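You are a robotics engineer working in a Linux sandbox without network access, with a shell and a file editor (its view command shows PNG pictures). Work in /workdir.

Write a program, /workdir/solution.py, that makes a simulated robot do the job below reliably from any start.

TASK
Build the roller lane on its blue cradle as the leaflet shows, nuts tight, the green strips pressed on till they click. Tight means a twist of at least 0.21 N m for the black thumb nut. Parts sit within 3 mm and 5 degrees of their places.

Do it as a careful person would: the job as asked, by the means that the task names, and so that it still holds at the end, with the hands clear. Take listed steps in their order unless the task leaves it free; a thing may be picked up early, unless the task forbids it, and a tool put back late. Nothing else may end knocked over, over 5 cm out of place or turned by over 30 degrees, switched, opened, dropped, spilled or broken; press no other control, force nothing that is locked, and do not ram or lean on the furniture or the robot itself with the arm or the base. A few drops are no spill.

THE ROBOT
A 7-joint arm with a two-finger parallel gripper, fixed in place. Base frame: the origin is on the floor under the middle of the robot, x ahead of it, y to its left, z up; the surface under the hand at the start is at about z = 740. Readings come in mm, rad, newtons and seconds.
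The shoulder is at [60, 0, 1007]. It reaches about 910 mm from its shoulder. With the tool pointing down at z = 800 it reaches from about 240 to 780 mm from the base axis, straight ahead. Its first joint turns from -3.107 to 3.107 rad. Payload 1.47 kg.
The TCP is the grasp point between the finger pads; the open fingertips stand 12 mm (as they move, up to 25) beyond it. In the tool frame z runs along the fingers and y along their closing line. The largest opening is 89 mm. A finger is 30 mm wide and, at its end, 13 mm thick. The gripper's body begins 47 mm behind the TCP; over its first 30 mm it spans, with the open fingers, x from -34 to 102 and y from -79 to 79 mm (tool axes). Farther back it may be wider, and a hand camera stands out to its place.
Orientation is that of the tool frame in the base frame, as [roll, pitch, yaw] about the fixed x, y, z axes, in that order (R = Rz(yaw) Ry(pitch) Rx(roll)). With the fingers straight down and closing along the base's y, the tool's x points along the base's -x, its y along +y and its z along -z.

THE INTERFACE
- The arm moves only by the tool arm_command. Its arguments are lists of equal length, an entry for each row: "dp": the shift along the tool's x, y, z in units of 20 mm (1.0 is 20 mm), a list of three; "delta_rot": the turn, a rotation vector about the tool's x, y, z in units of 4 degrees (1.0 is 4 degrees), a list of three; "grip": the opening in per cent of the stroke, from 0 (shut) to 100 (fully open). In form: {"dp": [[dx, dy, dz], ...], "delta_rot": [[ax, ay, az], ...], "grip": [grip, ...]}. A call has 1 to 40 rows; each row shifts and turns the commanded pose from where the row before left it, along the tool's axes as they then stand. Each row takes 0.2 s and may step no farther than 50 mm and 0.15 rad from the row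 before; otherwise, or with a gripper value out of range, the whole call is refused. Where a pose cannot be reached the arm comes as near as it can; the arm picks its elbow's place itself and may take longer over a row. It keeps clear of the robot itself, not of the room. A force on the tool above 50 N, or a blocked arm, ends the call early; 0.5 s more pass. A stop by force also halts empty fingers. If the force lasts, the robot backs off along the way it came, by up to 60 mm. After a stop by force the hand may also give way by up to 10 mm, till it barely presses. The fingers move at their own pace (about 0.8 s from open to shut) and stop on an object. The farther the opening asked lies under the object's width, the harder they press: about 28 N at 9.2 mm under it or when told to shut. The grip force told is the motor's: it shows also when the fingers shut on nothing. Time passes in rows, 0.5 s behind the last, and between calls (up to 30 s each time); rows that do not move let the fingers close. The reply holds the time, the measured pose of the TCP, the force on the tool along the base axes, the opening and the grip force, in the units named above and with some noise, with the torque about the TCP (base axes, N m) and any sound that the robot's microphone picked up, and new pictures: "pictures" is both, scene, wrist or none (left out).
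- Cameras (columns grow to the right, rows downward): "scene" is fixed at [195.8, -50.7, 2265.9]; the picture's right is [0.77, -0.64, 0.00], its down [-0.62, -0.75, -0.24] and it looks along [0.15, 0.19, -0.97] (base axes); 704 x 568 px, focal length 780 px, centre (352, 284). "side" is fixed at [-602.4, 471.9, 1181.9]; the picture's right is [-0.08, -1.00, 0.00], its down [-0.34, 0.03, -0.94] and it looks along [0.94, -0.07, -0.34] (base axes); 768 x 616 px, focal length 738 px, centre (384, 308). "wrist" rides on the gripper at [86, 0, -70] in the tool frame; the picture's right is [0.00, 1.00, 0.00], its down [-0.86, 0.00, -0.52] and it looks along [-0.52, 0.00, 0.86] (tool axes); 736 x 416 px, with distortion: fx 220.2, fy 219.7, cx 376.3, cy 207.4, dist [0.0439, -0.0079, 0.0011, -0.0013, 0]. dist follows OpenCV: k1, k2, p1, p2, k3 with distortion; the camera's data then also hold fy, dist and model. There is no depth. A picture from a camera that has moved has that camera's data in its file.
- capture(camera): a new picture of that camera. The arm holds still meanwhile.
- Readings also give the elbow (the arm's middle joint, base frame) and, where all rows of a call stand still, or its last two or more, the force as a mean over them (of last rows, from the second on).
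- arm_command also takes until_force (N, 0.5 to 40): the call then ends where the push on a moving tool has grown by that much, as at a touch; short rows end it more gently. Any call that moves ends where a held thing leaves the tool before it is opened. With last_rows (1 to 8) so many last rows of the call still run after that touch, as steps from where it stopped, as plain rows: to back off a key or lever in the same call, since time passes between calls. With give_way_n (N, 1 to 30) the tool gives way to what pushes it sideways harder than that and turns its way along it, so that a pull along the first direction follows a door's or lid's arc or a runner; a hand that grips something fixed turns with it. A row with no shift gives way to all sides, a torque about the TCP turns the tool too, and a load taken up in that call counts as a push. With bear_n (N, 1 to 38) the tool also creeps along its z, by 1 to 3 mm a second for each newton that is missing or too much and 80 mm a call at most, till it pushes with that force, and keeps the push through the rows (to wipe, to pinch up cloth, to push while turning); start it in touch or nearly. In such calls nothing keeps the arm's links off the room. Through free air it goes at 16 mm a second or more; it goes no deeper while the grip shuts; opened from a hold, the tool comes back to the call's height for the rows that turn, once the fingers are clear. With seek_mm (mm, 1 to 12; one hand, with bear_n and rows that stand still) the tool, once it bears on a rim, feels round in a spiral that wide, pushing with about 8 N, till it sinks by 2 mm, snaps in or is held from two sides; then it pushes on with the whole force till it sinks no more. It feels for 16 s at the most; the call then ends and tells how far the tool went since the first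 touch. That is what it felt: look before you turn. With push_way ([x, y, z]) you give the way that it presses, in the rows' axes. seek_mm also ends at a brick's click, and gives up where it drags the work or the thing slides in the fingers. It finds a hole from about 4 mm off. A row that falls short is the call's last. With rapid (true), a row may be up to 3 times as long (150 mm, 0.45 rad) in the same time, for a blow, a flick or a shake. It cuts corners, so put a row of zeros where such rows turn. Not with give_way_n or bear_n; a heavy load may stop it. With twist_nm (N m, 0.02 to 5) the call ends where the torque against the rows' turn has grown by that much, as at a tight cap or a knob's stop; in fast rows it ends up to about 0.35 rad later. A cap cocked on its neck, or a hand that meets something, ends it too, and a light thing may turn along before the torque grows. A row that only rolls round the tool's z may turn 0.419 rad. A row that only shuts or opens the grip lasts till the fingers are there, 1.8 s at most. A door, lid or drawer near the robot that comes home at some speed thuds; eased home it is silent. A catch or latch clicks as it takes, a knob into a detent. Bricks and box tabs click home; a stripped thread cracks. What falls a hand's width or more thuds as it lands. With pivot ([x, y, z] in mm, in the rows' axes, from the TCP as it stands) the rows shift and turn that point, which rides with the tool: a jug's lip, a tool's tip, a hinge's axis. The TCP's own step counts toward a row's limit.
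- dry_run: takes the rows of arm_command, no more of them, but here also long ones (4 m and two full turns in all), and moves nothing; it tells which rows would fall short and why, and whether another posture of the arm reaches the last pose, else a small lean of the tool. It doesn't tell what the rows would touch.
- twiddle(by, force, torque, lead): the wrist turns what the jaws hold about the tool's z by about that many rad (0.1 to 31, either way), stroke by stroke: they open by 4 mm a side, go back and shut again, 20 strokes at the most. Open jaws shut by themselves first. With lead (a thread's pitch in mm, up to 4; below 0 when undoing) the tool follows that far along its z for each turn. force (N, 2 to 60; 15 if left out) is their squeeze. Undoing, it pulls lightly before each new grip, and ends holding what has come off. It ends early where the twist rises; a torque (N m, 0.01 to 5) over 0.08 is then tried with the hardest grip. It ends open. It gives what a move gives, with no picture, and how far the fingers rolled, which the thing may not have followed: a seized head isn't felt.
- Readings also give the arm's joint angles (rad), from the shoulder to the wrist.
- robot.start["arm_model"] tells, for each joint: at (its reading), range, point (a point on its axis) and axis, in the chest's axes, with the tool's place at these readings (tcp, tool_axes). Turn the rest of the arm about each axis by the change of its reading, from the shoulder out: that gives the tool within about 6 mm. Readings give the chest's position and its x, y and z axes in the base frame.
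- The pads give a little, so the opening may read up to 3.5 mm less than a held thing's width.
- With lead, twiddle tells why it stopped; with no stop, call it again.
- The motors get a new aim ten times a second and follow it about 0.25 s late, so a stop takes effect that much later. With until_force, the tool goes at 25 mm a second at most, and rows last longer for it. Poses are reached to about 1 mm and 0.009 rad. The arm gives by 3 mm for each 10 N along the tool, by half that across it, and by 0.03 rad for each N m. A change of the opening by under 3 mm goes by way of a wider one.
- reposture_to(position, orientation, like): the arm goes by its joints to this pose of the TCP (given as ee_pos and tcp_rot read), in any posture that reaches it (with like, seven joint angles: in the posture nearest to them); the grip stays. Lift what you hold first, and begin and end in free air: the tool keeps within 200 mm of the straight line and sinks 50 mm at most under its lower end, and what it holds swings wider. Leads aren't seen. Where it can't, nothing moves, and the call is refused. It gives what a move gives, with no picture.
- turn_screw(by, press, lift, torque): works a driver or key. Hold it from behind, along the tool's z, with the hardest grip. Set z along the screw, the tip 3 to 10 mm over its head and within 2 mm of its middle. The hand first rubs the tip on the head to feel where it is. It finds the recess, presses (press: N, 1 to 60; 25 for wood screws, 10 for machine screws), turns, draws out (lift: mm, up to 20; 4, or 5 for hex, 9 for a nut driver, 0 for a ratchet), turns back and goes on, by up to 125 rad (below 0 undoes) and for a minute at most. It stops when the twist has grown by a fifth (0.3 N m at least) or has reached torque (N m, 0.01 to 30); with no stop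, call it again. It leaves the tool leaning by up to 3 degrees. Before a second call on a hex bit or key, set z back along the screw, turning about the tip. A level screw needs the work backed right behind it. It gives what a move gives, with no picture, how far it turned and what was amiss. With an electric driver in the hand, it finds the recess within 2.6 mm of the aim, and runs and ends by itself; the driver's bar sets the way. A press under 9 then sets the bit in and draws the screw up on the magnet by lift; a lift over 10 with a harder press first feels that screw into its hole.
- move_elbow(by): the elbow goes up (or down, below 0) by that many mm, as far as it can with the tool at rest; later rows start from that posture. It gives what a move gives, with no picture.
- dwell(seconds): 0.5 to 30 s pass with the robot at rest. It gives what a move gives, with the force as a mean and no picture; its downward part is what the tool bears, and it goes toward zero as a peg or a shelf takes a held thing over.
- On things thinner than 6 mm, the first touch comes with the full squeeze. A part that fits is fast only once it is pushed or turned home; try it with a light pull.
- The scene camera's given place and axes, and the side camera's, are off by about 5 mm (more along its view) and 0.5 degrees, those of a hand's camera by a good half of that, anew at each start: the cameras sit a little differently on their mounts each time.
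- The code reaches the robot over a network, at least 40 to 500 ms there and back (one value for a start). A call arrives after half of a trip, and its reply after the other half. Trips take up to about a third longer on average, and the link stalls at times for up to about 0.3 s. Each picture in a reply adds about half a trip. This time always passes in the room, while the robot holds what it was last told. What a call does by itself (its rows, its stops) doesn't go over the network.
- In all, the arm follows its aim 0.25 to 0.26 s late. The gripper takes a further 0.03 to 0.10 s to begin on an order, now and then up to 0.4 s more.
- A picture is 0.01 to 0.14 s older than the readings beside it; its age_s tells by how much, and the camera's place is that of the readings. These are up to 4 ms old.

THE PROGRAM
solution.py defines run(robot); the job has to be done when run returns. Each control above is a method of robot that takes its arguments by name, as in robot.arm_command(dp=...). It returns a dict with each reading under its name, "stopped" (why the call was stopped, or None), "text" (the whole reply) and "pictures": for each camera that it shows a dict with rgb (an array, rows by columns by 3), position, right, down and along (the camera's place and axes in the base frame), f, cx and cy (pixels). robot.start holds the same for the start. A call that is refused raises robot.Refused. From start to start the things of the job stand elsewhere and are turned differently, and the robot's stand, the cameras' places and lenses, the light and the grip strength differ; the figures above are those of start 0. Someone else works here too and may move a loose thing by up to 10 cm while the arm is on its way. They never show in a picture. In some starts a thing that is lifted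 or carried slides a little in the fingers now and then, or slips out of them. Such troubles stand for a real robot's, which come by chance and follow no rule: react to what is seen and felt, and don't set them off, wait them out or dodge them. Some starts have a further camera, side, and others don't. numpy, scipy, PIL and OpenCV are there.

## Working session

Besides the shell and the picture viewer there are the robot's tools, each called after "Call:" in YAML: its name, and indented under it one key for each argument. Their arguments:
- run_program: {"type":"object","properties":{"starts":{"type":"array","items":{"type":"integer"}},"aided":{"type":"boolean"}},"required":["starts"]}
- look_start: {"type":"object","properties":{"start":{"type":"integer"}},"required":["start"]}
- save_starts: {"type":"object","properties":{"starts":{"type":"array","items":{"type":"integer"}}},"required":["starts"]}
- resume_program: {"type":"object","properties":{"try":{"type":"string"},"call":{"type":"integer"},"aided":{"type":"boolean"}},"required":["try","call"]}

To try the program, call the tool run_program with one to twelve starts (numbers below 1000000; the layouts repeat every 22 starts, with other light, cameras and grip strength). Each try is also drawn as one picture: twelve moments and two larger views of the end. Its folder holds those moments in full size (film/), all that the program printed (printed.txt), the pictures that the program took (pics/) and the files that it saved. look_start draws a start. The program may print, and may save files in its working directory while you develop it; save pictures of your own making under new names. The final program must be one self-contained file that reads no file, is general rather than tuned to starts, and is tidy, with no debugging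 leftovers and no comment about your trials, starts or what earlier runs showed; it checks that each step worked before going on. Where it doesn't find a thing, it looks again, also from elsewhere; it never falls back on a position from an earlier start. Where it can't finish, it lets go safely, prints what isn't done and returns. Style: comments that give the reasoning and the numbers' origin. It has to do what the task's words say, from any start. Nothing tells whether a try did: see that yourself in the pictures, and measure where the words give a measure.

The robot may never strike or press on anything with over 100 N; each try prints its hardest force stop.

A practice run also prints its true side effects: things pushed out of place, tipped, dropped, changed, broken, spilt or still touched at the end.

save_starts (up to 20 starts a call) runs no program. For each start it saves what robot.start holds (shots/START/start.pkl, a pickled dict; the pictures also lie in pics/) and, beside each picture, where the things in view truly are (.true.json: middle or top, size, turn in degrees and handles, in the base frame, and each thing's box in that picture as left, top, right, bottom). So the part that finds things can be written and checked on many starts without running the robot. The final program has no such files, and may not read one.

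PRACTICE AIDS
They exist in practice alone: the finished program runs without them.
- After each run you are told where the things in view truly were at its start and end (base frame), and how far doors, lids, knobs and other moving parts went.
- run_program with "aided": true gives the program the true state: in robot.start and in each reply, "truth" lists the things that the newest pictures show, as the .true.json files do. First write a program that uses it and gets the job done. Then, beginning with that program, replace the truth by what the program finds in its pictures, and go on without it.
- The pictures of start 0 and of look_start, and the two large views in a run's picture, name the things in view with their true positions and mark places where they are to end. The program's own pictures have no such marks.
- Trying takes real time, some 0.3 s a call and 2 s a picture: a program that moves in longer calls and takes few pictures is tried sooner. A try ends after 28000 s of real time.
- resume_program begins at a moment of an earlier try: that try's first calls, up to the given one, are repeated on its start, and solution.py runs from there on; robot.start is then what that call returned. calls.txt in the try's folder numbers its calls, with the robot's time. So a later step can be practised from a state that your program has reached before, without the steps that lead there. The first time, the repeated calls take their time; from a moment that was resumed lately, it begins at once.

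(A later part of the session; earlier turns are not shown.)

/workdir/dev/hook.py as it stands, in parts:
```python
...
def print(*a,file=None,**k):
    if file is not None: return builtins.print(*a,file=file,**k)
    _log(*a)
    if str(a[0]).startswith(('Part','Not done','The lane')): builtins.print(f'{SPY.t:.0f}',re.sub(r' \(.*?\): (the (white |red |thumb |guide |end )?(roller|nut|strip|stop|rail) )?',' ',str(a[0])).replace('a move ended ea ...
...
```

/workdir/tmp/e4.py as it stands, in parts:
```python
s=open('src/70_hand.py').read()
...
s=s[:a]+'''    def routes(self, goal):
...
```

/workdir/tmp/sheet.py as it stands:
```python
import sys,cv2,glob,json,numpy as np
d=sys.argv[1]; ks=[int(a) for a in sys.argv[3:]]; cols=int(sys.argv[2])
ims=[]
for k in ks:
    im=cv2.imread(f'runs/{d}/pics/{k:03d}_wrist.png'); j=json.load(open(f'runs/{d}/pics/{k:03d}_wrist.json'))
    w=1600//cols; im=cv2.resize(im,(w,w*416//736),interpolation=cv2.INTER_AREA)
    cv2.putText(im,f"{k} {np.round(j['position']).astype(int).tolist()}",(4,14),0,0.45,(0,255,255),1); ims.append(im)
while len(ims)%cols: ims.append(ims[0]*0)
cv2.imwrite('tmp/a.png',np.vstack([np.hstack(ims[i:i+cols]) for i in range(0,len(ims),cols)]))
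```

Call:
run_program:
  starts: [315,316,317,319,320,321,322,323,324,325,326,327]
  aided: false

```text
start 315: the program ran to its end; ended at 1435 s after 795 calls; force stops 0; side effects: none; picture: runs/038_start315/film.png
truly, at the start (base frame, mm): blue lane cradle middle [440.0, 43.0, 757.0], turned -90.0 degrees; slotted rail middle [582.0, 76.0, 757.0], turned -89.0 degrees; slotted rail middle [663.0, 127.0, 757.0], turned -85.0 degrees; white roller middle [402.0, 329.0, 762.0], turned 0.0 degrees; white roller middle [401.0, 421.0, 762.0], turned 0.0 degrees; white roller middle [680.0, 428.0, 751.0], turned 80.0 degrees; white roller middle [545.0, 376.0, 762.0], turned 0.0 degrees; red brake roller middle [401.0, 375.0, 762.0], turned 0.0 degrees; white roller middle [455.0, 506.0, 751.0], turned 12.0 degrees; white roller middle [550.0, 485.0, 756.0], turned 99.0 degrees; red brake roller middle [546.0, 330.0, 762.0], turned 0.0 degrees; yellow end stop middle [574.0, -187.0, 782.0], turned -57.0 degrees; green guide strip middle [531.0, -257.0, 751.0], turned -1.0 degrees; green guide strip middle [535.0, -372.0, 751.0], turned -29.0 degrees; black thumb nut middle [682.0, -186.0, 762.0], turned 84.0 degrees; black thumb nut middle [379.0, -198.0, 762.0], turned 22.0 degrees
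truly, at the end (base frame, mm): blue lane cradle middle [439.0, 43.0, 757.0], turned -90.0 degrees; slotted rail middle [510.0, 81.0, 773.0], turned -90.0 degrees; slotted rail middle [367.0, 80.0, 773.0], turned 90.0 degrees; white roller middle [437.0, 220.0, 777.0], turned 1.0 degrees; white roller middle [437.0, 141.0, 777.0], turned 0.0 degrees; white roller middle [439.0, -20.0, 777.0], turned 1.0 degrees; white roller middle [437.0, 180.0, 777.0], turned 1.0 degrees; red brake roller middle [439.0, -60.0, 777.0], turned 0.0 degrees; white roller middle [438.0, 20.0, 777.0], turned 1.0 degrees; white roller middle [438.0, 100.0, 777.0], turned 1.0 degrees; red brake roller middle [438.0, 60.0, 777.0], turned 1.0 degrees; yellow end stop middle [440.0, -98.0, 781.0], turned -90.0 degrees; green guide strip middle [388.0, 80.0, 795.0], turned 90.0 degrees; green guide strip middle [489.0, 81.0, 795.0], turned 90.0 degrees; black thumb nut middle [517.0, 180.0, 781.0], turned 94.0 degrees; black thumb nut middle [359.0, 179.0, 781.0], turned 33.0 degrees
The lane is built.

start 316: the program ran to its end; ended at 1386 s after 810 calls; force stops 0; side effects: none; picture: runs/038_start316/film.png
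truly, at the start (base frame, mm): blue lane cradle middle [390.0, -157.0, 757.0], turned -90.0 degrees; slotted rail middle [539.0, -133.0, 757.0], turned -93.0 degrees; slotted rail middle [619.0, -126.0, 757.0], turned -88.0 degrees; white roller middle [380.0, 43.0, 751.0], turned -160.0 degrees; white roller middle [395.0, 300.0, 751.0], turned 5.0 degrees; white roller middle [580.0, 323.0, 751.0], turned 170.0 degrees; white roller middle [637.0, 215.0, 751.0], turned -83.0 degrees; red brake roller middle [383.0, 198.0, 762.0], turned 0.0 degrees; white roller middle [383.0, 106.0, 762.0], turned 0.0 degrees; white roller middle [527.0, 244.0, 762.0], turned 0.0 degrees; red brake roller middle [527.0, 152.0, 762.0], turned 0.0 degrees; yellow end stop middle [600.0, -352.0, 782.0], turned -94.0 degrees; green guide strip middle [468.0, -485.0, 751.0], turned 4.0 degrees; green guide strip middle [439.0, -552.0, 751.0], turned 3.0 degrees; black thumb nut middle [499.0, -351.0, 762.0], turned 102.0 degrees; black thumb nut middle [326.0, -385.0, 762.0], turned -25.0 degrees
truly, at the end (base frame, mm): blue lane cradle middle [388.0, -157.0, 757.0], turned -90.0 degrees; slotted rail middle [317.0, -121.0, 773.0], turned 90.0 degrees; slotted rail middle [460.0, -120.0, 773.0], turned -90.0 degrees; white roller middle [388.0, -180.0, 777.0], turned -180.0 degrees; white roller middle [390.0, -221.0, 777.0], turned 0.0 degrees; white roller middle [389.0, -100.0, 777.0], turned -180.0 degrees; white roller middle [388.0, -60.0, 777.0], turned -180.0 degrees; red brake roller middle [388.0, -261.0, 777.0], turned 0.0 degrees; white roller middle [388.0, 20.0, 777.0], turned 0.0 degrees; white roller middle [388.0, -20.0, 777.0], turned 0.0 degrees; red brake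 roller middle [389.0, -140.0, 777.0], turned 0.0 degrees; yellow end stop middle [389.0, -298.0, 781.0], turned -90.0 degrees; green guide strip middle [439.0, -120.0, 795.0], turned -90.0 degrees; green guide strip middle [338.0, -121.0, 795.0], turned -90.0 degrees; black thumb nut middle [467.0, -220.0, 781.0], turned 53.0 degrees; black thumb nut middle [309.0, -220.0, 781.0], turned -44.0 degrees
The lane is built.

start 317: the program ran to its end; ended at 1402 s after 890 calls; force stops 0; side effects: none; picture: runs/038_start317/film.png
truly, at the start (base frame, mm): blue lane cradle middle [352.0, 341.0, 757.0], turned -45.0 degrees; slotted rail middle [426.0, 483.0, 757.0], turned -48.0 degrees; slotted rail middle [491.0, 544.0, 757.0], turned -52.0 degrees; white roller middle [128.0, 555.0, 762.0], turned 45.0 degrees; white roller middle [124.0, 799.0, 751.0], turned -100.0 degrees; white roller middle [234.0, 526.0, 751.0], turned 45.0 degrees; white roller middle [279.0, 740.0, 751.0], turned 148.0 degrees; red brake roller middle [96.0, 588.0, 762.0], turned 45.0 degrees; white roller middle [75.0, 475.0, 751.0], turned -47.0 degrees; white roller middle [70.0, 767.0, 751.0], turned 136.0 degrees; red brake roller middle [230.0, 657.0, 762.0], turned 45.0 degrees; yellow end stop middle [633.0, 285.0, 782.0], turned -32.0 degrees; green guide strip middle [619.0, 169.0, 751.0], turned 47.0 degrees; green guide strip middle [661.0, 115.0, 751.0], turned 37.0 degrees; black thumb nut middle [697.0, 339.0, 762.0], turned 25.0 degrees; black thumb nut middle [484.0, 110.0, 762.0], turned -113.0 degrees
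truly, at the end (base frame, mm): blue lane cradle middle [351.0, 341.0, 757.0], turned -45.0 degrees; slotted rail middle [375.0, 418.0, 773.0], turned -45.0 degrees; slotted rail middle [274.0, 316.0, 773.0], turned 135.0 degrees; white roller middle [225.0, 466.0, 777.0], turned 45.0 degrees; white roller middle [283.0, 410.0, 777.0], turned -135.0 degrees; white roller middle [253.0, 437.0, 777.0], turned 45.0 degrees; white roller middle [396.0, 296.0, 777.0], turned 45.0 degrees; red brake roller middle [424.0, 269.0, 777.0], turned 45.0 degrees; white roller middle [309.0, 380.0, 777.0], turned -135.0 degrees; white roller middle [367.0, 324.0, 777.0], turned 45.0 degrees; red brake roller middle [339.0, 354.0, 777.0], turned 45.0 degrees; yellow end stop middle [451.0, 241.0, 781.0], turned -45.0 degrees; green guide strip middle [360.0, 402.0, 795.0], turned 135.0 degrees; green guide strip middle [289.0, 332.0, 795.0], turned 135.0 degrees; black thumb nut middle [309.0, 493.0, 781.0], turned 37.0 degrees; black thumb nut middle [340.0, 240.0, 781.0], turned -130.0 degrees
Part 5 (thumb nut): the thumb nut was not under the hand.
Part 13 (white roller): the white roller had to be laid down and taken anew.
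The lane is built.

start 319: the program ran to its end; ended at 2095 s after 1088 calls; force stops 0; side effects: none; picture: runs/038_start319/film.png
truly, at the start (base frame, mm): blue lane cradle middle [387.0, 235.0, 757.0], turned -45.0 degrees; slotted rail middle [474.0, 373.0, 757.0], turned -44.0 degrees; slotted rail middle [536.0, 409.0, 757.0], turned -44.0 degrees; white roller middle [163.0, 449.0, 762.0], turned 45.0 degrees; white roller middle [98.0, 514.0, 762.0], turned 45.0 degrees; white roller middle [255.0, 564.0, 760.0], turned -33.0 degrees; white roller middle [151.0, 575.0, 760.0], turned 135.0 degrees; red brake roller middle [373.0, 622.0, 751.0], turned -46.0 degrees; white roller middle [252.0, 355.0, 751.0], turned 68.0 degrees; white roller middle [197.0, 683.0, 751.0], turned 38.0 degrees; red brake roller middle [27.0, 535.0, 751.0], turned 32.0 degrees; yellow end stop middle [696.0, 216.0, 782.0], turned -49.0 degrees; green guide strip middle [776.0, 138.0, 751.0], turned 48.0 degrees; green guide strip middle [719.0, -47.0, 751.0], turned -116.0 degrees; black thumb nut middle [526.0, 84.0, 762.0], turned -155.0 degrees; black thumb nut middle [637.0, 139.0, 762.0], turned 135.0 degrees
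truly, at the end (base frame, mm): blue lane cradle middle [387.0, 236.0, 757.0], turned -45.0 degrees; slotted rail middle [412.0, 312.0, 773.0], turned -45.0 degrees; slotted rail middle [309.0, 212.0, 773.0], turned 135.0 degrees; white roller middle [262.0, 361.0, 777.0], turned 45.0 degrees; white roller middle [318.0, 304.0, 777.0], turned 45.0 degrees; white roller middle [289.0, 332.0, 777.0], turned -135.0 degrees; white roller middle [403.0, 220.0, 777.0], turned 44.0 degrees; red brake roller middle [374.0, 248.0, 777.0], turned -135.0 degrees; white roller middle [346.0, 276.0, 777.0], turned 45.0 degrees; white roller middle [431.0, 191.0, 777.0], turned 45.0 degrees; red brake roller middle [460.0, 163.0, 777.0], turned 45.0 degrees; yellow end stop middle [486.0, 135.0, 781.0], turned -45.0 degrees; green guide strip middle [396.0, 297.0, 795.0], turned -45.0 degrees; green guide strip middle [325.0, 227.0, 795.0], turned 135.0 degrees; black thumb nut middle [234.0, 277.0, 781.0], turned -174.0 degrees; black thumb nut middle [346.0, 388.0, 781.0], turned 117.0 degrees
Part 1 (rail): the white roller was not under the hand.
Part 1 (rail): a move ended early (stopped in row 7: the held thing left the tool; the commanded pose is now the measured one).
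Part 1 (rail): the white roller is not in the fingers.
Part 1 (rail): a move ended early (stopped in row 1: the held thing left the tool; the commanded pose is now the measured one).
Part 1 (rail): the white roller had to be drawn into the open.
Part 12 (white roller): the white roller had to be laid down and taken anew.
Part 13 (white roller): the white roller had to be laid down and taken anew.
The lane is built.

start 320: the program ran to its end; ended at 1435 s after 892 calls; force stops 0; side effects: none; picture: runs/038_start320/film.png
truly, at the start (base frame, mm): blue lane cradle middle [422.0, 271.0, 757.0], turned -45.0 degrees; slotted rail middle [489.0, 399.0, 757.0], turned -44.0 degrees; slotted rail middle [564.0, 467.0, 757.0], turned 140.0 degrees; white roller middle [199.0, 484.0, 762.0], turned 45.0 degrees; white roller middle [47.0, 531.0, 751.0], turned -142.0 degrees; white roller middle [217.0, 694.0, 751.0], turned -145.0 degrees; white roller middle [300.0, 583.0, 760.0], turned -46.0 degrees; red brake roller middle [166.0, 517.0, 762.0], turned 45.0 degrees; white roller middle [258.0, 426.0, 758.0], turned -60.0 degrees; white roller middle [360.0, 698.0, 751.0], turned -18.0 degrees; red brake roller middle [112.0, 610.0, 756.0], turned -38.0 degrees; yellow end stop middle [733.0, 241.0, 782.0], turned -25.0 degrees; green guide strip middle [776.0, -32.0, 751.0], turned -129.0 degrees; green guide strip middle [695.0, 38.0, 751.0], turned 46.0 degrees; black thumb nut middle [638.0, 246.0, 762.0], turned 51.0 degrees; black thumb nut middle [567.0, 61.0, 762.0], turned 81.0 degrees
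truly, at the end (base frame, mm): blue lane cradle middle [422.0, 269.0, 757.0], turned -45.0 degrees; slotted rail middle [447.0, 346.0, 773.0], turned -45.0 degrees; slotted rail middle [345.0, 244.0, 773.0], turned 135.0 degrees; white roller middle [297.0, 394.0, 777.0], turned 45.0 degrees; white roller middle [382.0, 310.0, 777.0], turned -135.0 degrees; white roller middle [467.0, 225.0, 777.0], turned -135.0 degrees; white roller middle [325.0, 366.0, 777.0], turned -135.0 degrees; red brake roller middle [411.0, 282.0, 777.0], turned 45.0 degrees; white roller middle [353.0, 337.0, 777.0], turned -135.0 degrees; white roller middle [437.0, 252.0, 777.0], turned 45.0 degrees; red brake roller middle [493.0, 195.0, 777.0], turned -135.0 degrees; yellow end stop middle [521.0, 169.0, 781.0], turned -45.0 degrees; green guide strip middle [360.0, 260.0, 795.0], turned 135.0 degrees; green guide strip middle [431.0, 331.0, 795.0], turned -45.0 degrees; black thumb nut middle [522.0, 280.0, 781.0], turned 32.0 degrees; black thumb nut middle [410.0, 169.0, 781.0], turned 33.0 degrees
Part 10 (white roller): the white roller was not under the hand.
Part 13 (white roller): the white roller had to be laid down and taken anew.
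The lane is built.

start 321: the program ran to its end; ended at 1396 s after 854 calls; force stops 0; side effects: none; picture: runs/038_start321/film.png
truly, at the start (base frame, mm): blue lane cradle middle [390.0, -57.0, 757.0], turned -90.0 degrees; slotted rail middle [555.0, -74.0, 757.0], turned -89.0 degrees; slotted rail middle [628.0, -51.0, 757.0], turned 88.0 degrees; white roller middle [385.0, 355.0, 760.0], turned 55.0 degrees; white roller middle [284.0, 269.0, 751.0], turned -71.0 degrees; white roller middle [527.0, 206.0, 762.0], turned 0.0 degrees; white roller middle [527.0, 298.0, 762.0], turned 0.0 degrees; red brake roller middle [521.0, 420.0, 751.0], turned -23.0 degrees; white roller middle [333.0, 135.0, 751.0], turned 10.0 degrees; white roller middle [527.0, 344.0, 762.0], turned 0.0 degrees; red brake roller middle [527.0, 252.0, 762.0], turned 0.0 degrees; yellow end stop middle [522.0, -293.0, 782.0], turned -87.0 degrees; green guide strip middle [534.0, -348.0, 751.0], turned 0.0 degrees; green guide strip middle [429.0, -415.0, 751.0], turned 2.0 degrees; black thumb nut middle [366.0, -267.0, 762.0], turned -2.0 degrees; black thumb nut middle [433.0, -252.0, 762.0], turned 168.0 degrees
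truly, at the end (base frame, mm): blue lane cradle middle [388.0, -55.0, 757.0], turned -90.0 degrees; slotted rail middle [459.0, -18.0, 773.0], turned -90.0 degrees; slotted rail middle [316.0, -19.0, 773.0], turned 90.0 degrees; white roller middle [389.0, 2.0, 777.0], turned 0.0 degrees; white roller middle [388.0, 81.0, 777.0], turned -180.0 degrees; white roller middle [389.0, 122.0, 777.0], turned 0.0 degrees; white roller middle [389.0, 41.0, 777.0], turned 0.0 degrees; red brake roller middle [386.0, -159.0, 777.0], turned 0.0 degrees; white roller middle [388.0, -119.0, 777.0], turned 0.0 degrees; white roller middle [389.0, -79.0, 777.0], turned 0.0 degrees; red brake roller middle [389.0, -39.0, 777.0], turned 0.0 degrees; yellow end stop middle [388.0, -196.0, 781.0], turned -90.0 degrees; green guide strip middle [337.0, -19.0, 795.0], turned -90.0 degrees; green guide strip middle [438.0, -18.0, 795.0], turned -90.0 degrees; black thumb nut middle [309.0, 82.0, 781.0], turned 8.0 degrees; black thumb nut middle [466.0, -118.0, 781.0], turned 120.0 degrees
Part 15 (guide strip): the guide strip was not under the hand.
The lane is built.

start 322: the program ran to its end; ended at 1309 s after 820 calls; force stops 0; side effects: none; picture: runs/038_start322/film.png
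truly, at the start (base frame, mm): blue lane cradle middle [440.0, 43.0, 757.0], turned -90.0 degrees; slotted rail middle [586.0, 53.0, 757.0], turned -86.0 degrees; slotted rail middle [676.0, 84.0, 757.0], turned -89.0 degrees; white roller middle [421.0, 298.0, 760.0], turned -101.0 degrees; white roller middle [550.0, 537.0, 751.0], turned -45.0 degrees; white roller middle [565.0, 296.0, 762.0], turned 4.0 degrees; white roller middle [558.0, 388.0, 762.0], turned 4.0 degrees; red brake roller middle [415.0, 378.0, 762.0], turned 4.0 degrees; white roller middle [430.0, 536.0, 751.0], turned -93.0 degrees; white roller middle [555.0, 434.0, 762.0], turned 4.0 degrees; red brake roller middle [673.0, 395.0, 751.0], turned -74.0 degrees; yellow end stop middle [570.0, -208.0, 782.0], turned -123.0 degrees; green guide strip middle [499.0, -291.0, 751.0], turned 0.0 degrees; green guide strip middle [500.0, -323.0, 751.0], turned 0.0 degrees; black thumb nut middle [409.0, -236.0, 762.0], turned 2.0 degrees; black thumb nut middle [536.0, -362.0, 762.0], turned 141.0 degrees
truly, at the end (base frame, mm): blue lane cradle middle [440.0, 43.0, 757.0], turned -90.0 degrees; slotted rail middle [512.0, 80.0, 773.0], turned -90.0 degrees; slotted rail middle [368.0, 81.0, 773.0], turned 90.0 degrees; white roller middle [440.0, 220.0, 777.0], turned 180.0 degrees; white roller middle [442.0, -20.0, 777.0], turned 180.0 degrees; white roller middle [439.0, 180.0, 777.0], turned 0.0 degrees; white roller middle [441.0, 140.0, 777.0], turned 0.0 degrees; red brake roller middle [440.0, 60.0, 777.0], turned 0.0 degrees; white roller middle [441.0, 20.0, 777.0], turned 180.0 degrees; white roller middle [441.0, 100.0, 777.0], turned 0.0 degrees; red brake roller middle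 [441.0, -60.0, 777.0], turned 180.0 degrees; yellow end stop middle [440.0, -98.0, 781.0], turned -90.0 degrees; green guide strip middle [490.0, 80.0, 795.0], turned 90.0 degrees; green guide strip middle [390.0, 81.0, 795.0], turned 90.0 degrees; black thumb nut middle [519.0, -20.0, 781.0], turned -15.0 degrees; black thumb nut middle [519.0, 180.0, 781.0], turned 153.0 degrees
Part 15 (guide strip): the guide strip was not under the hand.
The lane is built.

start 323: the program ran to its end; ended at 1644 s after 852 calls; force stops 0; side effects: none; picture: runs/038_start323/film.png
truly, at the start (base frame, mm): blue lane cradle middle [401.0, 63.0, 757.0], turned -92.0 degrees; slotted rail middle [607.0, 74.0, 757.0], turned -90.0 degrees; slotted rail middle [696.0, 21.0, 757.0], turned -85.0 degrees; white roller middle [321.0, 313.0, 751.0], turned -58.0 degrees; white roller middle [423.0, 537.0, 751.0], turned 56.0 degrees; white roller middle [555.0, 328.0, 762.0], turned 1.0 degrees; white roller middle [703.0, 371.0, 751.0], turned 1.0 degrees; red brake roller middle [318.0, 481.0, 751.0], turned -67.0 degrees; white roller middle [528.0, 549.0, 751.0], turned -105.0 degrees; white roller middle [670.0, 457.0, 751.0], turned -99.0 degrees; red brake roller middle [554.0, 374.0, 762.0], turned 1.0 degrees; yellow end stop middle [589.0, -160.0, 782.0], turned -77.0 degrees; green guide strip middle [615.0, -267.0, 751.0], turned -11.0 degrees; green guide strip middle [530.0, -347.0, 751.0], turned -4.0 degrees; black thumb nut middle [358.0, -129.0, 762.0], turned -17.0 degrees; black thumb nut middle [440.0, -170.0, 762.0], turned -86.0 degrees
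truly, at the end (base frame, mm): blue lane cradle middle [400.0, 64.0, 757.0], turned -93.0 degrees; slotted rail middle [473.0, 98.0, 773.0], turned -93.0 degrees; slotted rail middle [330.0, 104.0, 773.0], turned 87.0 degrees; white roller middle [402.0, 122.0, 777.0], turned 177.0 degrees; white roller middle [405.0, 201.0, 777.0], turned -3.0 degrees; white roller middle [408.0, 241.0, 777.0], turned -3.0 degrees; white roller middle [404.0, 161.0, 777.0], turned -3.0 degrees; red brake roller middle [396.0, -39.0, 777.0], turned 177.0 degrees; white roller middle [399.0, 42.0, 777.0], turned 177.0 degrees; white roller middle [398.0, 1.0, 777.0], turned 178.0 degrees; red brake roller middle [401.0, 82.0, 777.0], turned -3.0 degrees; yellow end stop middle [393.0, -77.0, 781.0], turned -93.0 degrees; green guide strip middle [451.0, 99.0, 795.0], turned 87.0 degrees; green guide strip middle [351.0, 103.0, 795.0], turned 87.0 degrees; black thumb nut middle [485.0, 197.0, 781.0], turned 0.0 degrees; black thumb nut middle [476.0, -3.0, 781.0], turned -107.0 degrees
The lane is built.

start 324: the program ran to its end; ended at 1311 s after 806 calls; force stops 0; side effects: none; picture: runs/038_start324/film.png
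truly, at the start (base frame, mm): blue lane cradle middle [422.0, 200.0, 757.0], turned -45.0 degrees; slotted rail middle [518.0, 319.0, 757.0], turned -46.0 degrees; slotted rail middle [558.0, 388.0, 757.0], turned -45.0 degrees; white roller middle [203.0, 437.0, 762.0], turned 45.0 degrees; white roller middle [76.0, 531.0, 755.0], turned -21.0 degrees; white roller middle [386.0, 626.0, 751.0], turned -115.0 degrees; white roller middle [407.0, 517.0, 751.0], turned 41.0 degrees; red brake roller middle [254.0, 371.0, 758.0], turned 145.0 degrees; white roller middle [139.0, 610.0, 751.0], turned 65.0 degrees; white roller middle [299.0, 555.0, 760.0], turned 136.0 degrees; red brake roller middle [147.0, 313.0, 751.0], turned 156.0 degrees; yellow end stop middle [730.0, 162.0, 782.0], turned -28.0 degrees; green guide strip middle [697.0, 14.0, 751.0], turned 45.0 degrees; green guide strip middle [722.0, -12.0, 751.0], turned 45.0 degrees; black thumb nut middle [727.0, -82.0, 762.0], turned -145.0 degrees; black thumb nut middle [694.0, 242.0, 762.0], turned -59.0 degrees
truly, at the end (base frame, mm): blue lane cradle middle [421.0, 197.0, 757.0], turned -46.0 degrees; slotted rail middle [447.0, 273.0, 773.0], turned -46.0 degrees; slotted rail middle [344.0, 174.0, 773.0], turned 134.0 degrees; white roller middle [297.0, 323.0, 777.0], turned 44.0 degrees; white roller middle [437.0, 181.0, 777.0], turned -136.0 degrees; white roller middle [381.0, 238.0, 777.0], turned -136.0 degrees; white roller middle [326.0, 295.0, 777.0], turned 44.0 degrees; red brake roller middle [409.0, 209.0, 777.0], turned 44.0 degrees; white roller middle [465.0, 151.0, 777.0], turned 44.0 degrees; white roller middle [354.0, 267.0, 777.0], turned 44.0 degrees; red brake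 roller middle [492.0, 122.0, 777.0], turned 44.0 degrees; yellow end stop middle [519.0, 95.0, 781.0], turned -46.0 degrees; green guide strip middle [431.0, 258.0, 795.0], turned -46.0 degrees; green guide strip middle [359.0, 188.0, 795.0], turned -46.0 degrees; black thumb nut middle [408.0, 97.0, 781.0], turned -165.0 degrees; black thumb nut middle [521.0, 207.0, 781.0], turned -109.0 degrees
Part 3 (thumb nut): the thumb nut was not under the hand.
The lane is built.

start 325: the program ran to its end; ended at 1665 s after 874 calls; force stops 0; side effects: none; picture: runs/038_start325/film.png
truly, at the start (base frame, mm): blue lane cradle middle [351.0, 271.0, 757.0], turned -45.0 degrees; slotted rail middle [432.0, 404.0, 757.0], turned -45.0 degrees; slotted rail middle [525.0, 410.0, 757.0], turned 138.0 degrees; white roller middle [45.0, 645.0, 751.0], turned -66.0 degrees; white roller middle [63.0, 549.0, 762.0], turned 45.0 degrees; white roller middle [89.0, 380.0, 751.0], turned 156.0 degrees; white roller middle [197.0, 619.0, 762.0], turned 45.0 degrees; red brake roller middle [96.0, 517.0, 762.0], turned 45.0 degrees; white roller middle [145.0, 433.0, 760.0], turned 144.0 degrees; white roller middle [290.0, 658.0, 751.0], turned -37.0 degrees; red brake roller middle [230.0, 586.0, 762.0], turned 45.0 degrees; yellow end stop middle [586.0, 214.0, 782.0], turned -46.0 degrees; green guide strip middle [623.0, 77.0, 751.0], turned 38.0 degrees; green guide strip middle [747.0, 44.0, 751.0], turned -138.0 degrees; black thumb nut middle [505.0, 97.0, 762.0], turned 34.0 degrees; black thumb nut middle [735.0, 319.0, 762.0], turned -125.0 degrees
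truly, at the end (base frame, mm): blue lane cradle middle [350.0, 271.0, 757.0], turned -45.0 degrees; slotted rail middle [375.0, 348.0, 773.0], turned -45.0 degrees; slotted rail middle [274.0, 246.0, 773.0], turned 135.0 degrees; white roller middle [310.0, 312.0, 777.0], turned -135.0 degrees; white roller middle [282.0, 340.0, 777.0], turned 45.0 degrees; white roller middle [225.0, 396.0, 777.0], turned 45.0 degrees; white roller middle [254.0, 368.0, 777.0], turned 46.0 degrees; red brake roller middle [423.0, 199.0, 777.0], turned 45.0 degrees; white roller middle [395.0, 227.0, 777.0], turned 45.0 degrees; white roller middle [367.0, 256.0, 777.0], turned -135.0 degrees; red brake roller middle [338.0, 284.0, 777.0], turned 45.0 degrees; yellow end stop middle [451.0, 172.0, 781.0], turned -45.0 degrees; green guide strip middle [359.0, 333.0, 795.0], turned 135.0 degrees; green guide strip middle [289.0, 262.0, 795.0], turned -45.0 degrees; black thumb nut middle [451.0, 283.0, 781.0], turned 17.0 degrees; black thumb nut middle [309.0, 424.0, 781.0], turned -122.0 degrees
Part 10 (white roller): the white roller was not under the hand.
Part 13 (white roller): the white roller had to be laid down and taken anew.
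The lane is built.

start 326: the program ran to its end; ended at 1416 s after 811 calls; force stops 0; side effects: none; picture: runs/038_start326/film.png
truly, at the start (base frame, mm): blue lane cradle middle [440.0, -7.0, 757.0], turned -90.0 degrees; slotted rail middle [595.0, 44.0, 757.0], turned -89.0 degrees; slotted rail middle [701.0, 3.0, 757.0], turned -87.0 degrees; white roller middle [413.0, 210.0, 751.0], turned 178.0 degrees; white roller middle [700.0, 321.0, 751.0], turned 154.0 degrees; white roller middle [577.0, 256.0, 762.0], turned 0.0 degrees; white roller middle [577.0, 348.0, 762.0], turned 0.0 degrees; red brake roller middle [433.0, 348.0, 762.0], turned 0.0 degrees; white roller middle [407.0, 465.0, 751.0], turned -146.0 degrees; white roller middle [563.0, 453.0, 751.0], turned 19.0 degrees; red brake roller middle [577.0, 302.0, 762.0], turned 0.0 degrees; yellow end stop middle [523.0, -252.0, 782.0], turned -61.0 degrees; green guide strip middle [500.0, -325.0, 751.0], turned 0.0 degrees; green guide strip middle [603.0, -394.0, 751.0], turned 177.0 degrees; black thumb nut middle [621.0, -226.0, 762.0], turned -82.0 degrees; black thumb nut middle [616.0, -172.0, 762.0], turned 114.0 degrees
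truly, at the end (base frame, mm): blue lane cradle middle [439.0, -8.0, 757.0], turned -90.0 degrees; slotted rail middle [510.0, 29.0, 773.0], turned -90.0 degrees; slotted rail middle [367.0, 30.0, 773.0], turned 90.0 degrees; white roller middle [438.0, 90.0, 777.0], turned 180.0 degrees; white roller middle [440.0, 50.0, 777.0], turned -180.0 degrees; white roller middle [437.0, 170.0, 777.0], turned 0.0 degrees; white roller middle [438.0, 129.0, 777.0], turned 0.0 degrees; red brake roller middle [440.0, -111.0, 777.0], turned 0.0 degrees; white roller middle [440.0, -30.0, 777.0], turned 180.0 degrees; white roller middle [440.0, -71.0, 777.0], turned 0.0 degrees; red brake roller middle [439.0, 9.0, 777.0], turned 0.0 degrees; yellow end stop middle [440.0, -149.0, 781.0], turned -90.0 degrees; green guide strip middle [388.0, 30.0, 795.0], turned -90.0 degrees; green guide strip middle [489.0, 29.0, 795.0], turned -90.0 degrees; black thumb nut middle [360.0, -71.0, 781.0], turned -99.0 degrees; black thumb nut middle [518.0, -70.0, 781.0], turned 68.0 degrees
The lane is built.

start 327: the program ran to its end; ended at 1731 s after 995 calls; force stops 0; side effects: none; picture: runs/038_start327/film.png
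truly, at the start (base frame, mm): blue lane cradle middle [422.0, 341.0, 757.0], turned -45.0 degrees; slotted rail middle [512.0, 471.0, 757.0], turned -48.0 degrees; slotted rail middle [585.0, 514.0, 757.0], turned -43.0 degrees; white roller middle [69.0, 657.0, 751.0], turned 104.0 degrees; white roller middle [90.0, 515.0, 751.0], turned 125.0 degrees; white roller middle [345.0, 630.0, 762.0], turned 45.0 degrees; white roller middle [148.0, 773.0, 751.0], turned -14.0 degrees; red brake roller middle [178.0, 593.0, 762.0], turned 45.0 degrees; white roller middle [251.0, 437.0, 751.0], turned -130.0 degrees; white roller middle [247.0, 727.0, 762.0], turned 45.0 degrees; red brake roller middle [312.0, 662.0, 762.0], turned 45.0 degrees; yellow end stop middle [717.0, 279.0, 782.0], turned -42.0 degrees; green guide strip middle [706.0, 177.0, 751.0], turned 46.0 degrees; green guide strip middle [797.0, 133.0, 751.0], turned -124.0 degrees; black thumb nut middle [479.0, 129.0, 762.0], turned -163.0 degrees; black thumb nut middle [595.0, 170.0, 762.0], turned 74.0 degrees
truly, at the end (base frame, mm): blue lane cradle middle [422.0, 341.0, 757.0], turned -45.0 degrees; slotted rail middle [446.0, 418.0, 773.0], turned -45.0 degrees; slotted rail middle [346.0, 316.0, 773.0], turned 135.0 degrees; white roller middle [381.0, 381.0, 777.0], turned 45.0 degrees; white roller middle [326.0, 439.0, 777.0], turned 46.0 degrees; white roller middle [297.0, 467.0, 777.0], turned 45.0 degrees; white roller middle [466.0, 296.0, 777.0], turned -135.0 degrees; red brake roller middle [495.0, 269.0, 777.0], turned 46.0 degrees; white roller middle [438.0, 325.0, 777.0], turned -135.0 degrees; white roller middle [353.0, 409.0, 777.0], turned 46.0 degrees; red brake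 roller middle [410.0, 354.0, 777.0], turned 45.0 degrees; yellow end stop middle [521.0, 241.0, 781.0], turned -46.0 degrees; green guide strip middle [431.0, 403.0, 795.0], turned 135.0 degrees; green guide strip middle [361.0, 332.0, 795.0], turned -45.0 degrees; black thumb nut middle [269.0, 382.0, 781.0], turned -152.0 degrees; black thumb nut middle [381.0, 494.0, 781.0], turned 55.0 degrees
Part 7 (white roller): the white roller was not under the hand.
Part 12 (white roller): the white roller is not in the fingers.
Part 13 (white roller): the white roller had to be laid down and taken anew.
Part 17 (end stop): the end stop does not sit right.
The lane is built.
```

```bash
cd /workdir; cat > tmp/v.py <<'E'
import numpy as np
# per try: cradle; 2 rails; 8 rollers (listed order: w w w w r w w r); stop; 2 strips; 2 nuts   as x y z yaw
D={315:"439 43 757 -90;510 81 773 -90;367 80 773 90;437 220 777 1;437 141 777 0;439 -20 777 1;437 180 777 1;439 -60 777 0;438 20 777 1;438 100 777 1;438 60 777 1;440 -98 781 -90;388 80 795 90;489 81 795 90;517 180 781 0;359 179 781 0",
316:"388 -157 757 -90;317 -121 773 90;460 -120 773 -90;388 -180 777 -180;390 -221 777 0;389 -100 777 -180;388 -60 777 -180;388 -261 777 0;388 20 777 0;388 -20 777 0;389 -140 777 0;389 -298 781 -90;439 -120 795 -90;338 -121 795 -90;467 -220 781 0;309 -220 781 0",
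317:"351 341 757 -45;375 418 773 -45;274 316 773 135;225 466 777 45;283 410 777 -135;253 437 777 45;396 296 777 45;424 269 777 45;309 380 777 -135;367 324 777 45;339 354 777 45;451 241 781 -45;360 402 795 135;289 332 795 135;309 493 781 0;340 240 781 0",
319:"387 236 757 -45;412 312 773 -45;309 212 773 135;262 361 777 45;318 304 777 45;289 332 777 -135;403 220 777 44;374 248 777 -135;346 276 777 45;431 191 777 45;460 163 777 45;486 135 781 -45;396 297 795 -45;325 227 795 135;234 277 781 0;346 388 781 0",
320:"422 269 757 -45;447 346 773 -45;345 244 773 135;297 394 777 45;382 310 777 -135;467 225 777 -135;325 366 777 -135;411 282 777 45;353 337 777 -135;437 252 777 45;493 195 777 -135;521 169 781 -45;360 260 795 135;431 331 795 -45;522 280 781 0;410 169 781 0",
321:"388 -55 757 -90;459 -18 773 -90;316 -19 773 90;389 2 777 0;388 81 777 -180;389 122 777 0;389 41 777 0;386 -159 777 0;388 -119 777 0;389 -79 777 0;389 -39 777 0;388 -196 781 -90;337 -19 795 -90;438 -18 795 -90;309 82 781 0;466 -118 781 0",
322:"440 43 757 -90;512 80 773 -90;368 81 773 90;440 220 777 180;442 -20 777 180;439 180 777 0;441 140 777 0;440 60 777 0;441 20 777 180;441 100 777 0;441 -60 777 180;440 -98 781 -90;490 80 795 90;390 81 795 90;519 -20 781 0;519 180 781 0",
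323:"400 64 757 -93;473 98 773 -93;330 104 773 87;402 122 777 177;405 201 777 -3;408 241 777 -3;404 161 777 -3;396 -39 777 177;399 42 777 177;398 1 777 178;401 82 777 -3;393 -77 781 -93;451 99 795 87;351 103 795 87;485 197 781 0;476 -3 781 0",
324:"421 197 757 -46;447 273 773 -46;344 174 773 134;297 323 777 44;437 181 777 -136;381 238 777 -136;326 295 777 44;409 209 777 44;465 151 777 44;354 267 777 44;492 122 777 44;519 95 781 -46;431 258 795 -46;359 188 795 -46;408 97 781 0;521 207 781 0",
325:"350 271 757 -45;375 348 773 -45;274 246 773 135;310 312 777 -135;282 340 777 45;225 396 777 45;254 368 777 46;423 199 777 45;395 227 777 45;367 256 777 -135;338 284 777 45;451 172 781 -45;359 333 795 135;289 262 795 -45;451 283 781 0;309 424 781 0",
326:"439 -8 757 -90;510 29 773 -90;367 30 773 90;438 90 777 180;440 50 777 -180;437 170 777 0;438 129 777 0;440 -111 777 0;440 -30 777 180;440 -71 777 0;439 9 777 0;440 -149 781 -90;388 30 795 -90;489 29 795 -90;360 -71 781 0;518 -70 781 0",
327:"422 341 757 -45;446 418 773 -45;346 316 773 135;381 381 777 45;326 439 777 46;297 467 777 45;466 296 777 -135;495 269 777 46;438 325 777 -135;353 409 777 46;410 354 777 45;521 241 781 -46;431 403 795 135;361 332 795 -45;269 382 781 0;381 494 781 0"}
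W=[(x,0,777,90) for x in(-140,-100,-60,-20,60,100)]; Rd=[(x,0,777,90) for x in(20,140)]
S=dict(r=[(0,71,773,0),(0,-71,773,0)],w=W,d=Rd,s=[(178.6,0,781,0)],g=[(0,50,795,0),(0,-50,795,0)],n=[(x,y,781,None) for x in(-100,100) for y in(-79,79)])
for k,v in D.items():
    P=np.array([r.split() for r in v.split(';')],float); c=P[0]; a=np.radians(c[3]); R=np.array([[np.cos(a),np.sin(a)],[-np.sin(a),np.cos(a)]])
    worst=ang=0; used=set()
    for t,p in zip('rrwwwwdwwdsggnn',P[1:]):
        q=np.r_[R@(p[:2]-c[:2])+(37,0),p[2]]; s=min(S[t],key=lambda s:np.linalg.norm(q-s[:3])); used.add((t,s))
        worst=max(worst,np.linalg.norm(q-s[:3]))
        if s[3] is not None: ang=max(ang,abs((p[3]-c[3]-s[3]+90)%180-90))
    print(k,f'worst {worst:.1f} mm, {ang:.0f} deg; distinct seats {len(used)}/15')
E
python3 tmp/v.py; K=$(ls runs/038_start327/pics | grep wrist.png | sort -n | sed 's/_wrist.png//' | tail -15); python3 tmp/sheet.py 038_start327 3 $K
```

```text
315 worst 2.2 mm, 1 deg; distinct seats 15/15
316 worst 2.2 mm, 0 deg; distinct seats 15/15
317 worst 2.1 mm, 0 deg; distinct seats 15/15
319 worst 1.6 mm, 1 deg; distinct seats 15/15
320 worst 2.2 mm, 0 deg; distinct seats 15/15
321 worst 2.2 mm, 0 deg; distinct seats 15/15
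322 worst 2.0 mm, 0 deg; distinct seats 15/15
323 worst 2.2 mm, 1 deg; distinct seats 15/15
324 worst 1.7 mm, 0 deg; distinct seats 15/15
325 worst 1.5 mm, 1 deg; distinct seats 15/15
326 worst 2.2 mm, 0 deg; distinct seats 15/15
327 worst 1.4 mm, 1 deg; distinct seats 15/15
```

View /workdir/tmp/a.png

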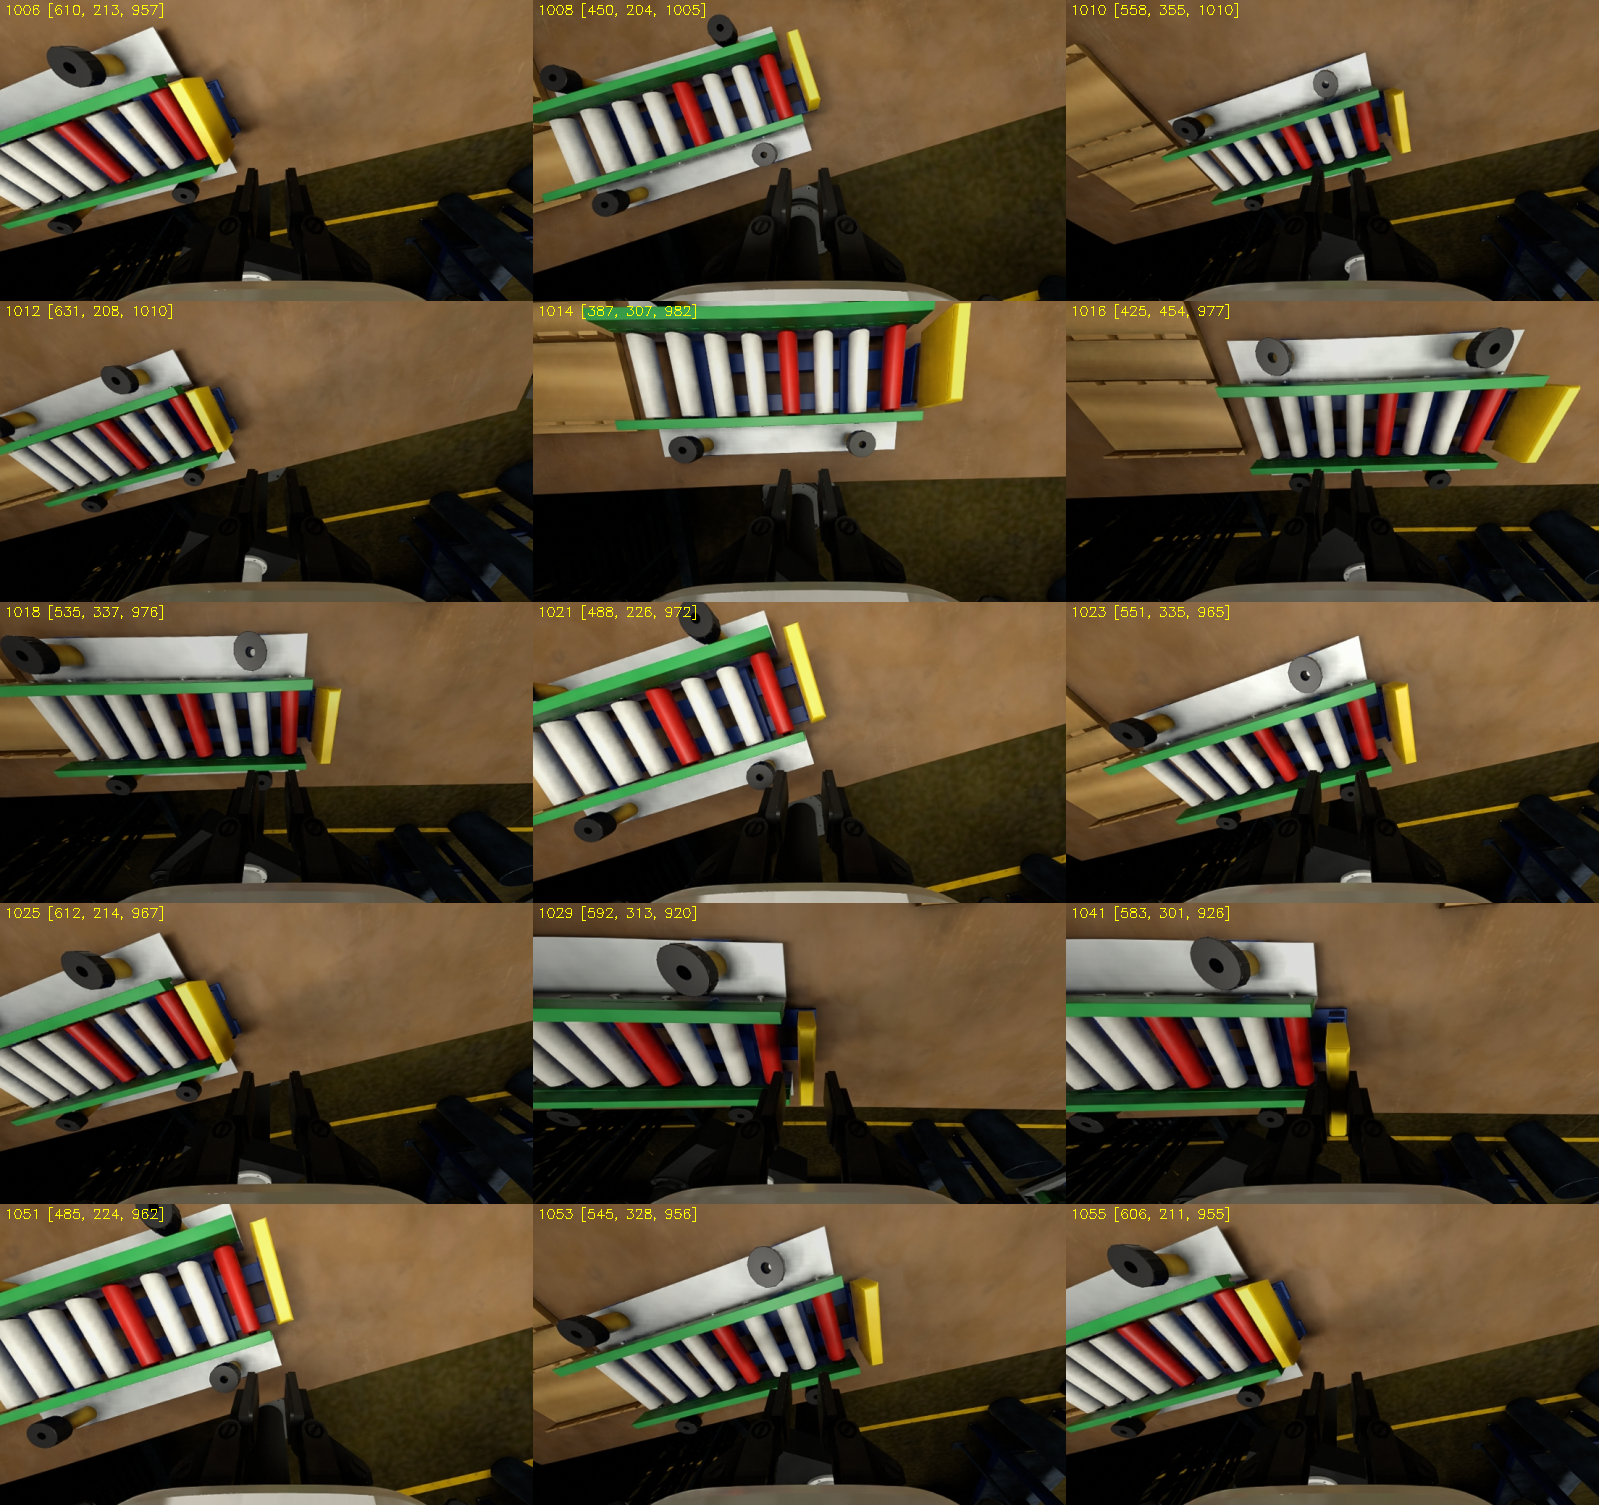

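View /workdir/runs/038_start319/film.png

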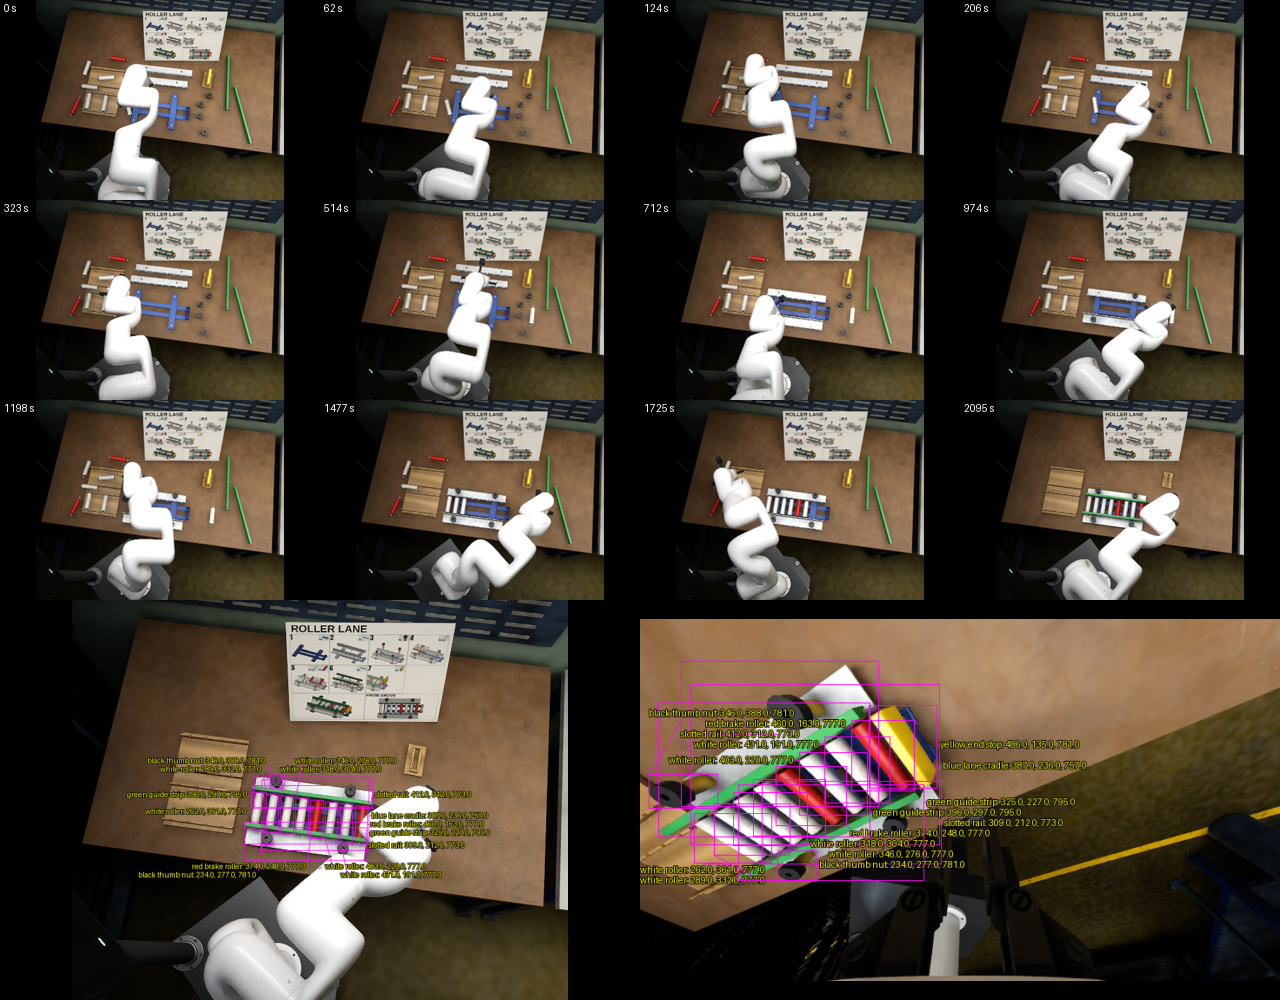

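```bash
cd /workdir && ls -l solution.py final.py && cmp solution.py final.py && echo same && python3 -m py_compile solution.py && echo compiles && wc -l solution.py && grep -nE "open\(|pickle|np\.load|imread|imwrite|truth|os\.environ" solution.py; grep -nE "^(import|from) " solution.py; ls -dt */ | head; ls -lt --time-style=full-iso | head -15
```

```text
-rw-r--r-- 1 agent agent 103145 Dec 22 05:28 final.py
-rw-r--r-- 1 agent agent 103145 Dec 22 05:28 solution.py
same
compiles
1906 solution.py
8:import collections
9:import contextlib
10:import dataclasses
11:import functools
12:import itertools
14:import cv2
15:import numpy as np
16:from numpy.linalg import inv
17:from scipy.ndimage import binary_fill_holes, gaussian_filter1d
18:from scipy.spatial import cKDTree
19:from scipy.spatial.transform import Rotation
__pycache__/
runs/
bak/
dev/
tmp/
src/
shots/
pics/
start0/
total 4264
drwxr-xr-x   2 agent agent    4096 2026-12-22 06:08:59.651637452 +0000 __pycache__
drwxr-xr-x 177 agent agent    4096 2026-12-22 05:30:03.246948336 +0000 runs
drwxr-xr-x  18 agent agent    4096 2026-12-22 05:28:29.894942787 +0000 bak
-rw-r--r--   1 agent agent  103145 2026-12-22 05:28:28.949852492 +0000 solution.py
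-rw-r--r--   1 agent agent  103145 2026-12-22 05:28:28.942942730 +0000 final.py
drwxr-xr-x   2 agent agent    4096 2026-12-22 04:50:40.842807907 +0000 dev
drwxr-xr-x   2 agent agent    4096 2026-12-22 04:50:10.577865216 +0000 tmp
-rw-r--r--   1 agent agent 1054670 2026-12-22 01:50:07.902163965 +0000 t.png
-rw-r--r--   1 agent agent    1392 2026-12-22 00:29:41.841877090 +0000 o1.txt
-rw-r--r--   1 agent agent    1395 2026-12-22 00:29:41.301877058 +0000 o2.txt
drwxr-xr-x   2 agent agent    4096 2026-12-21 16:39:24.523140929 +0000 src
drwxr-xr-x  42 agent agent    4096 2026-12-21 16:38:09.239136454 +0000 shots
drwxr-xr-x   2 agent agent    4096 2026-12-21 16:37:27.379133966 +0000 pics
drwxr-xr-x   3 agent agent    4096 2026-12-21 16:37:27.346883039 +0000 start0
```

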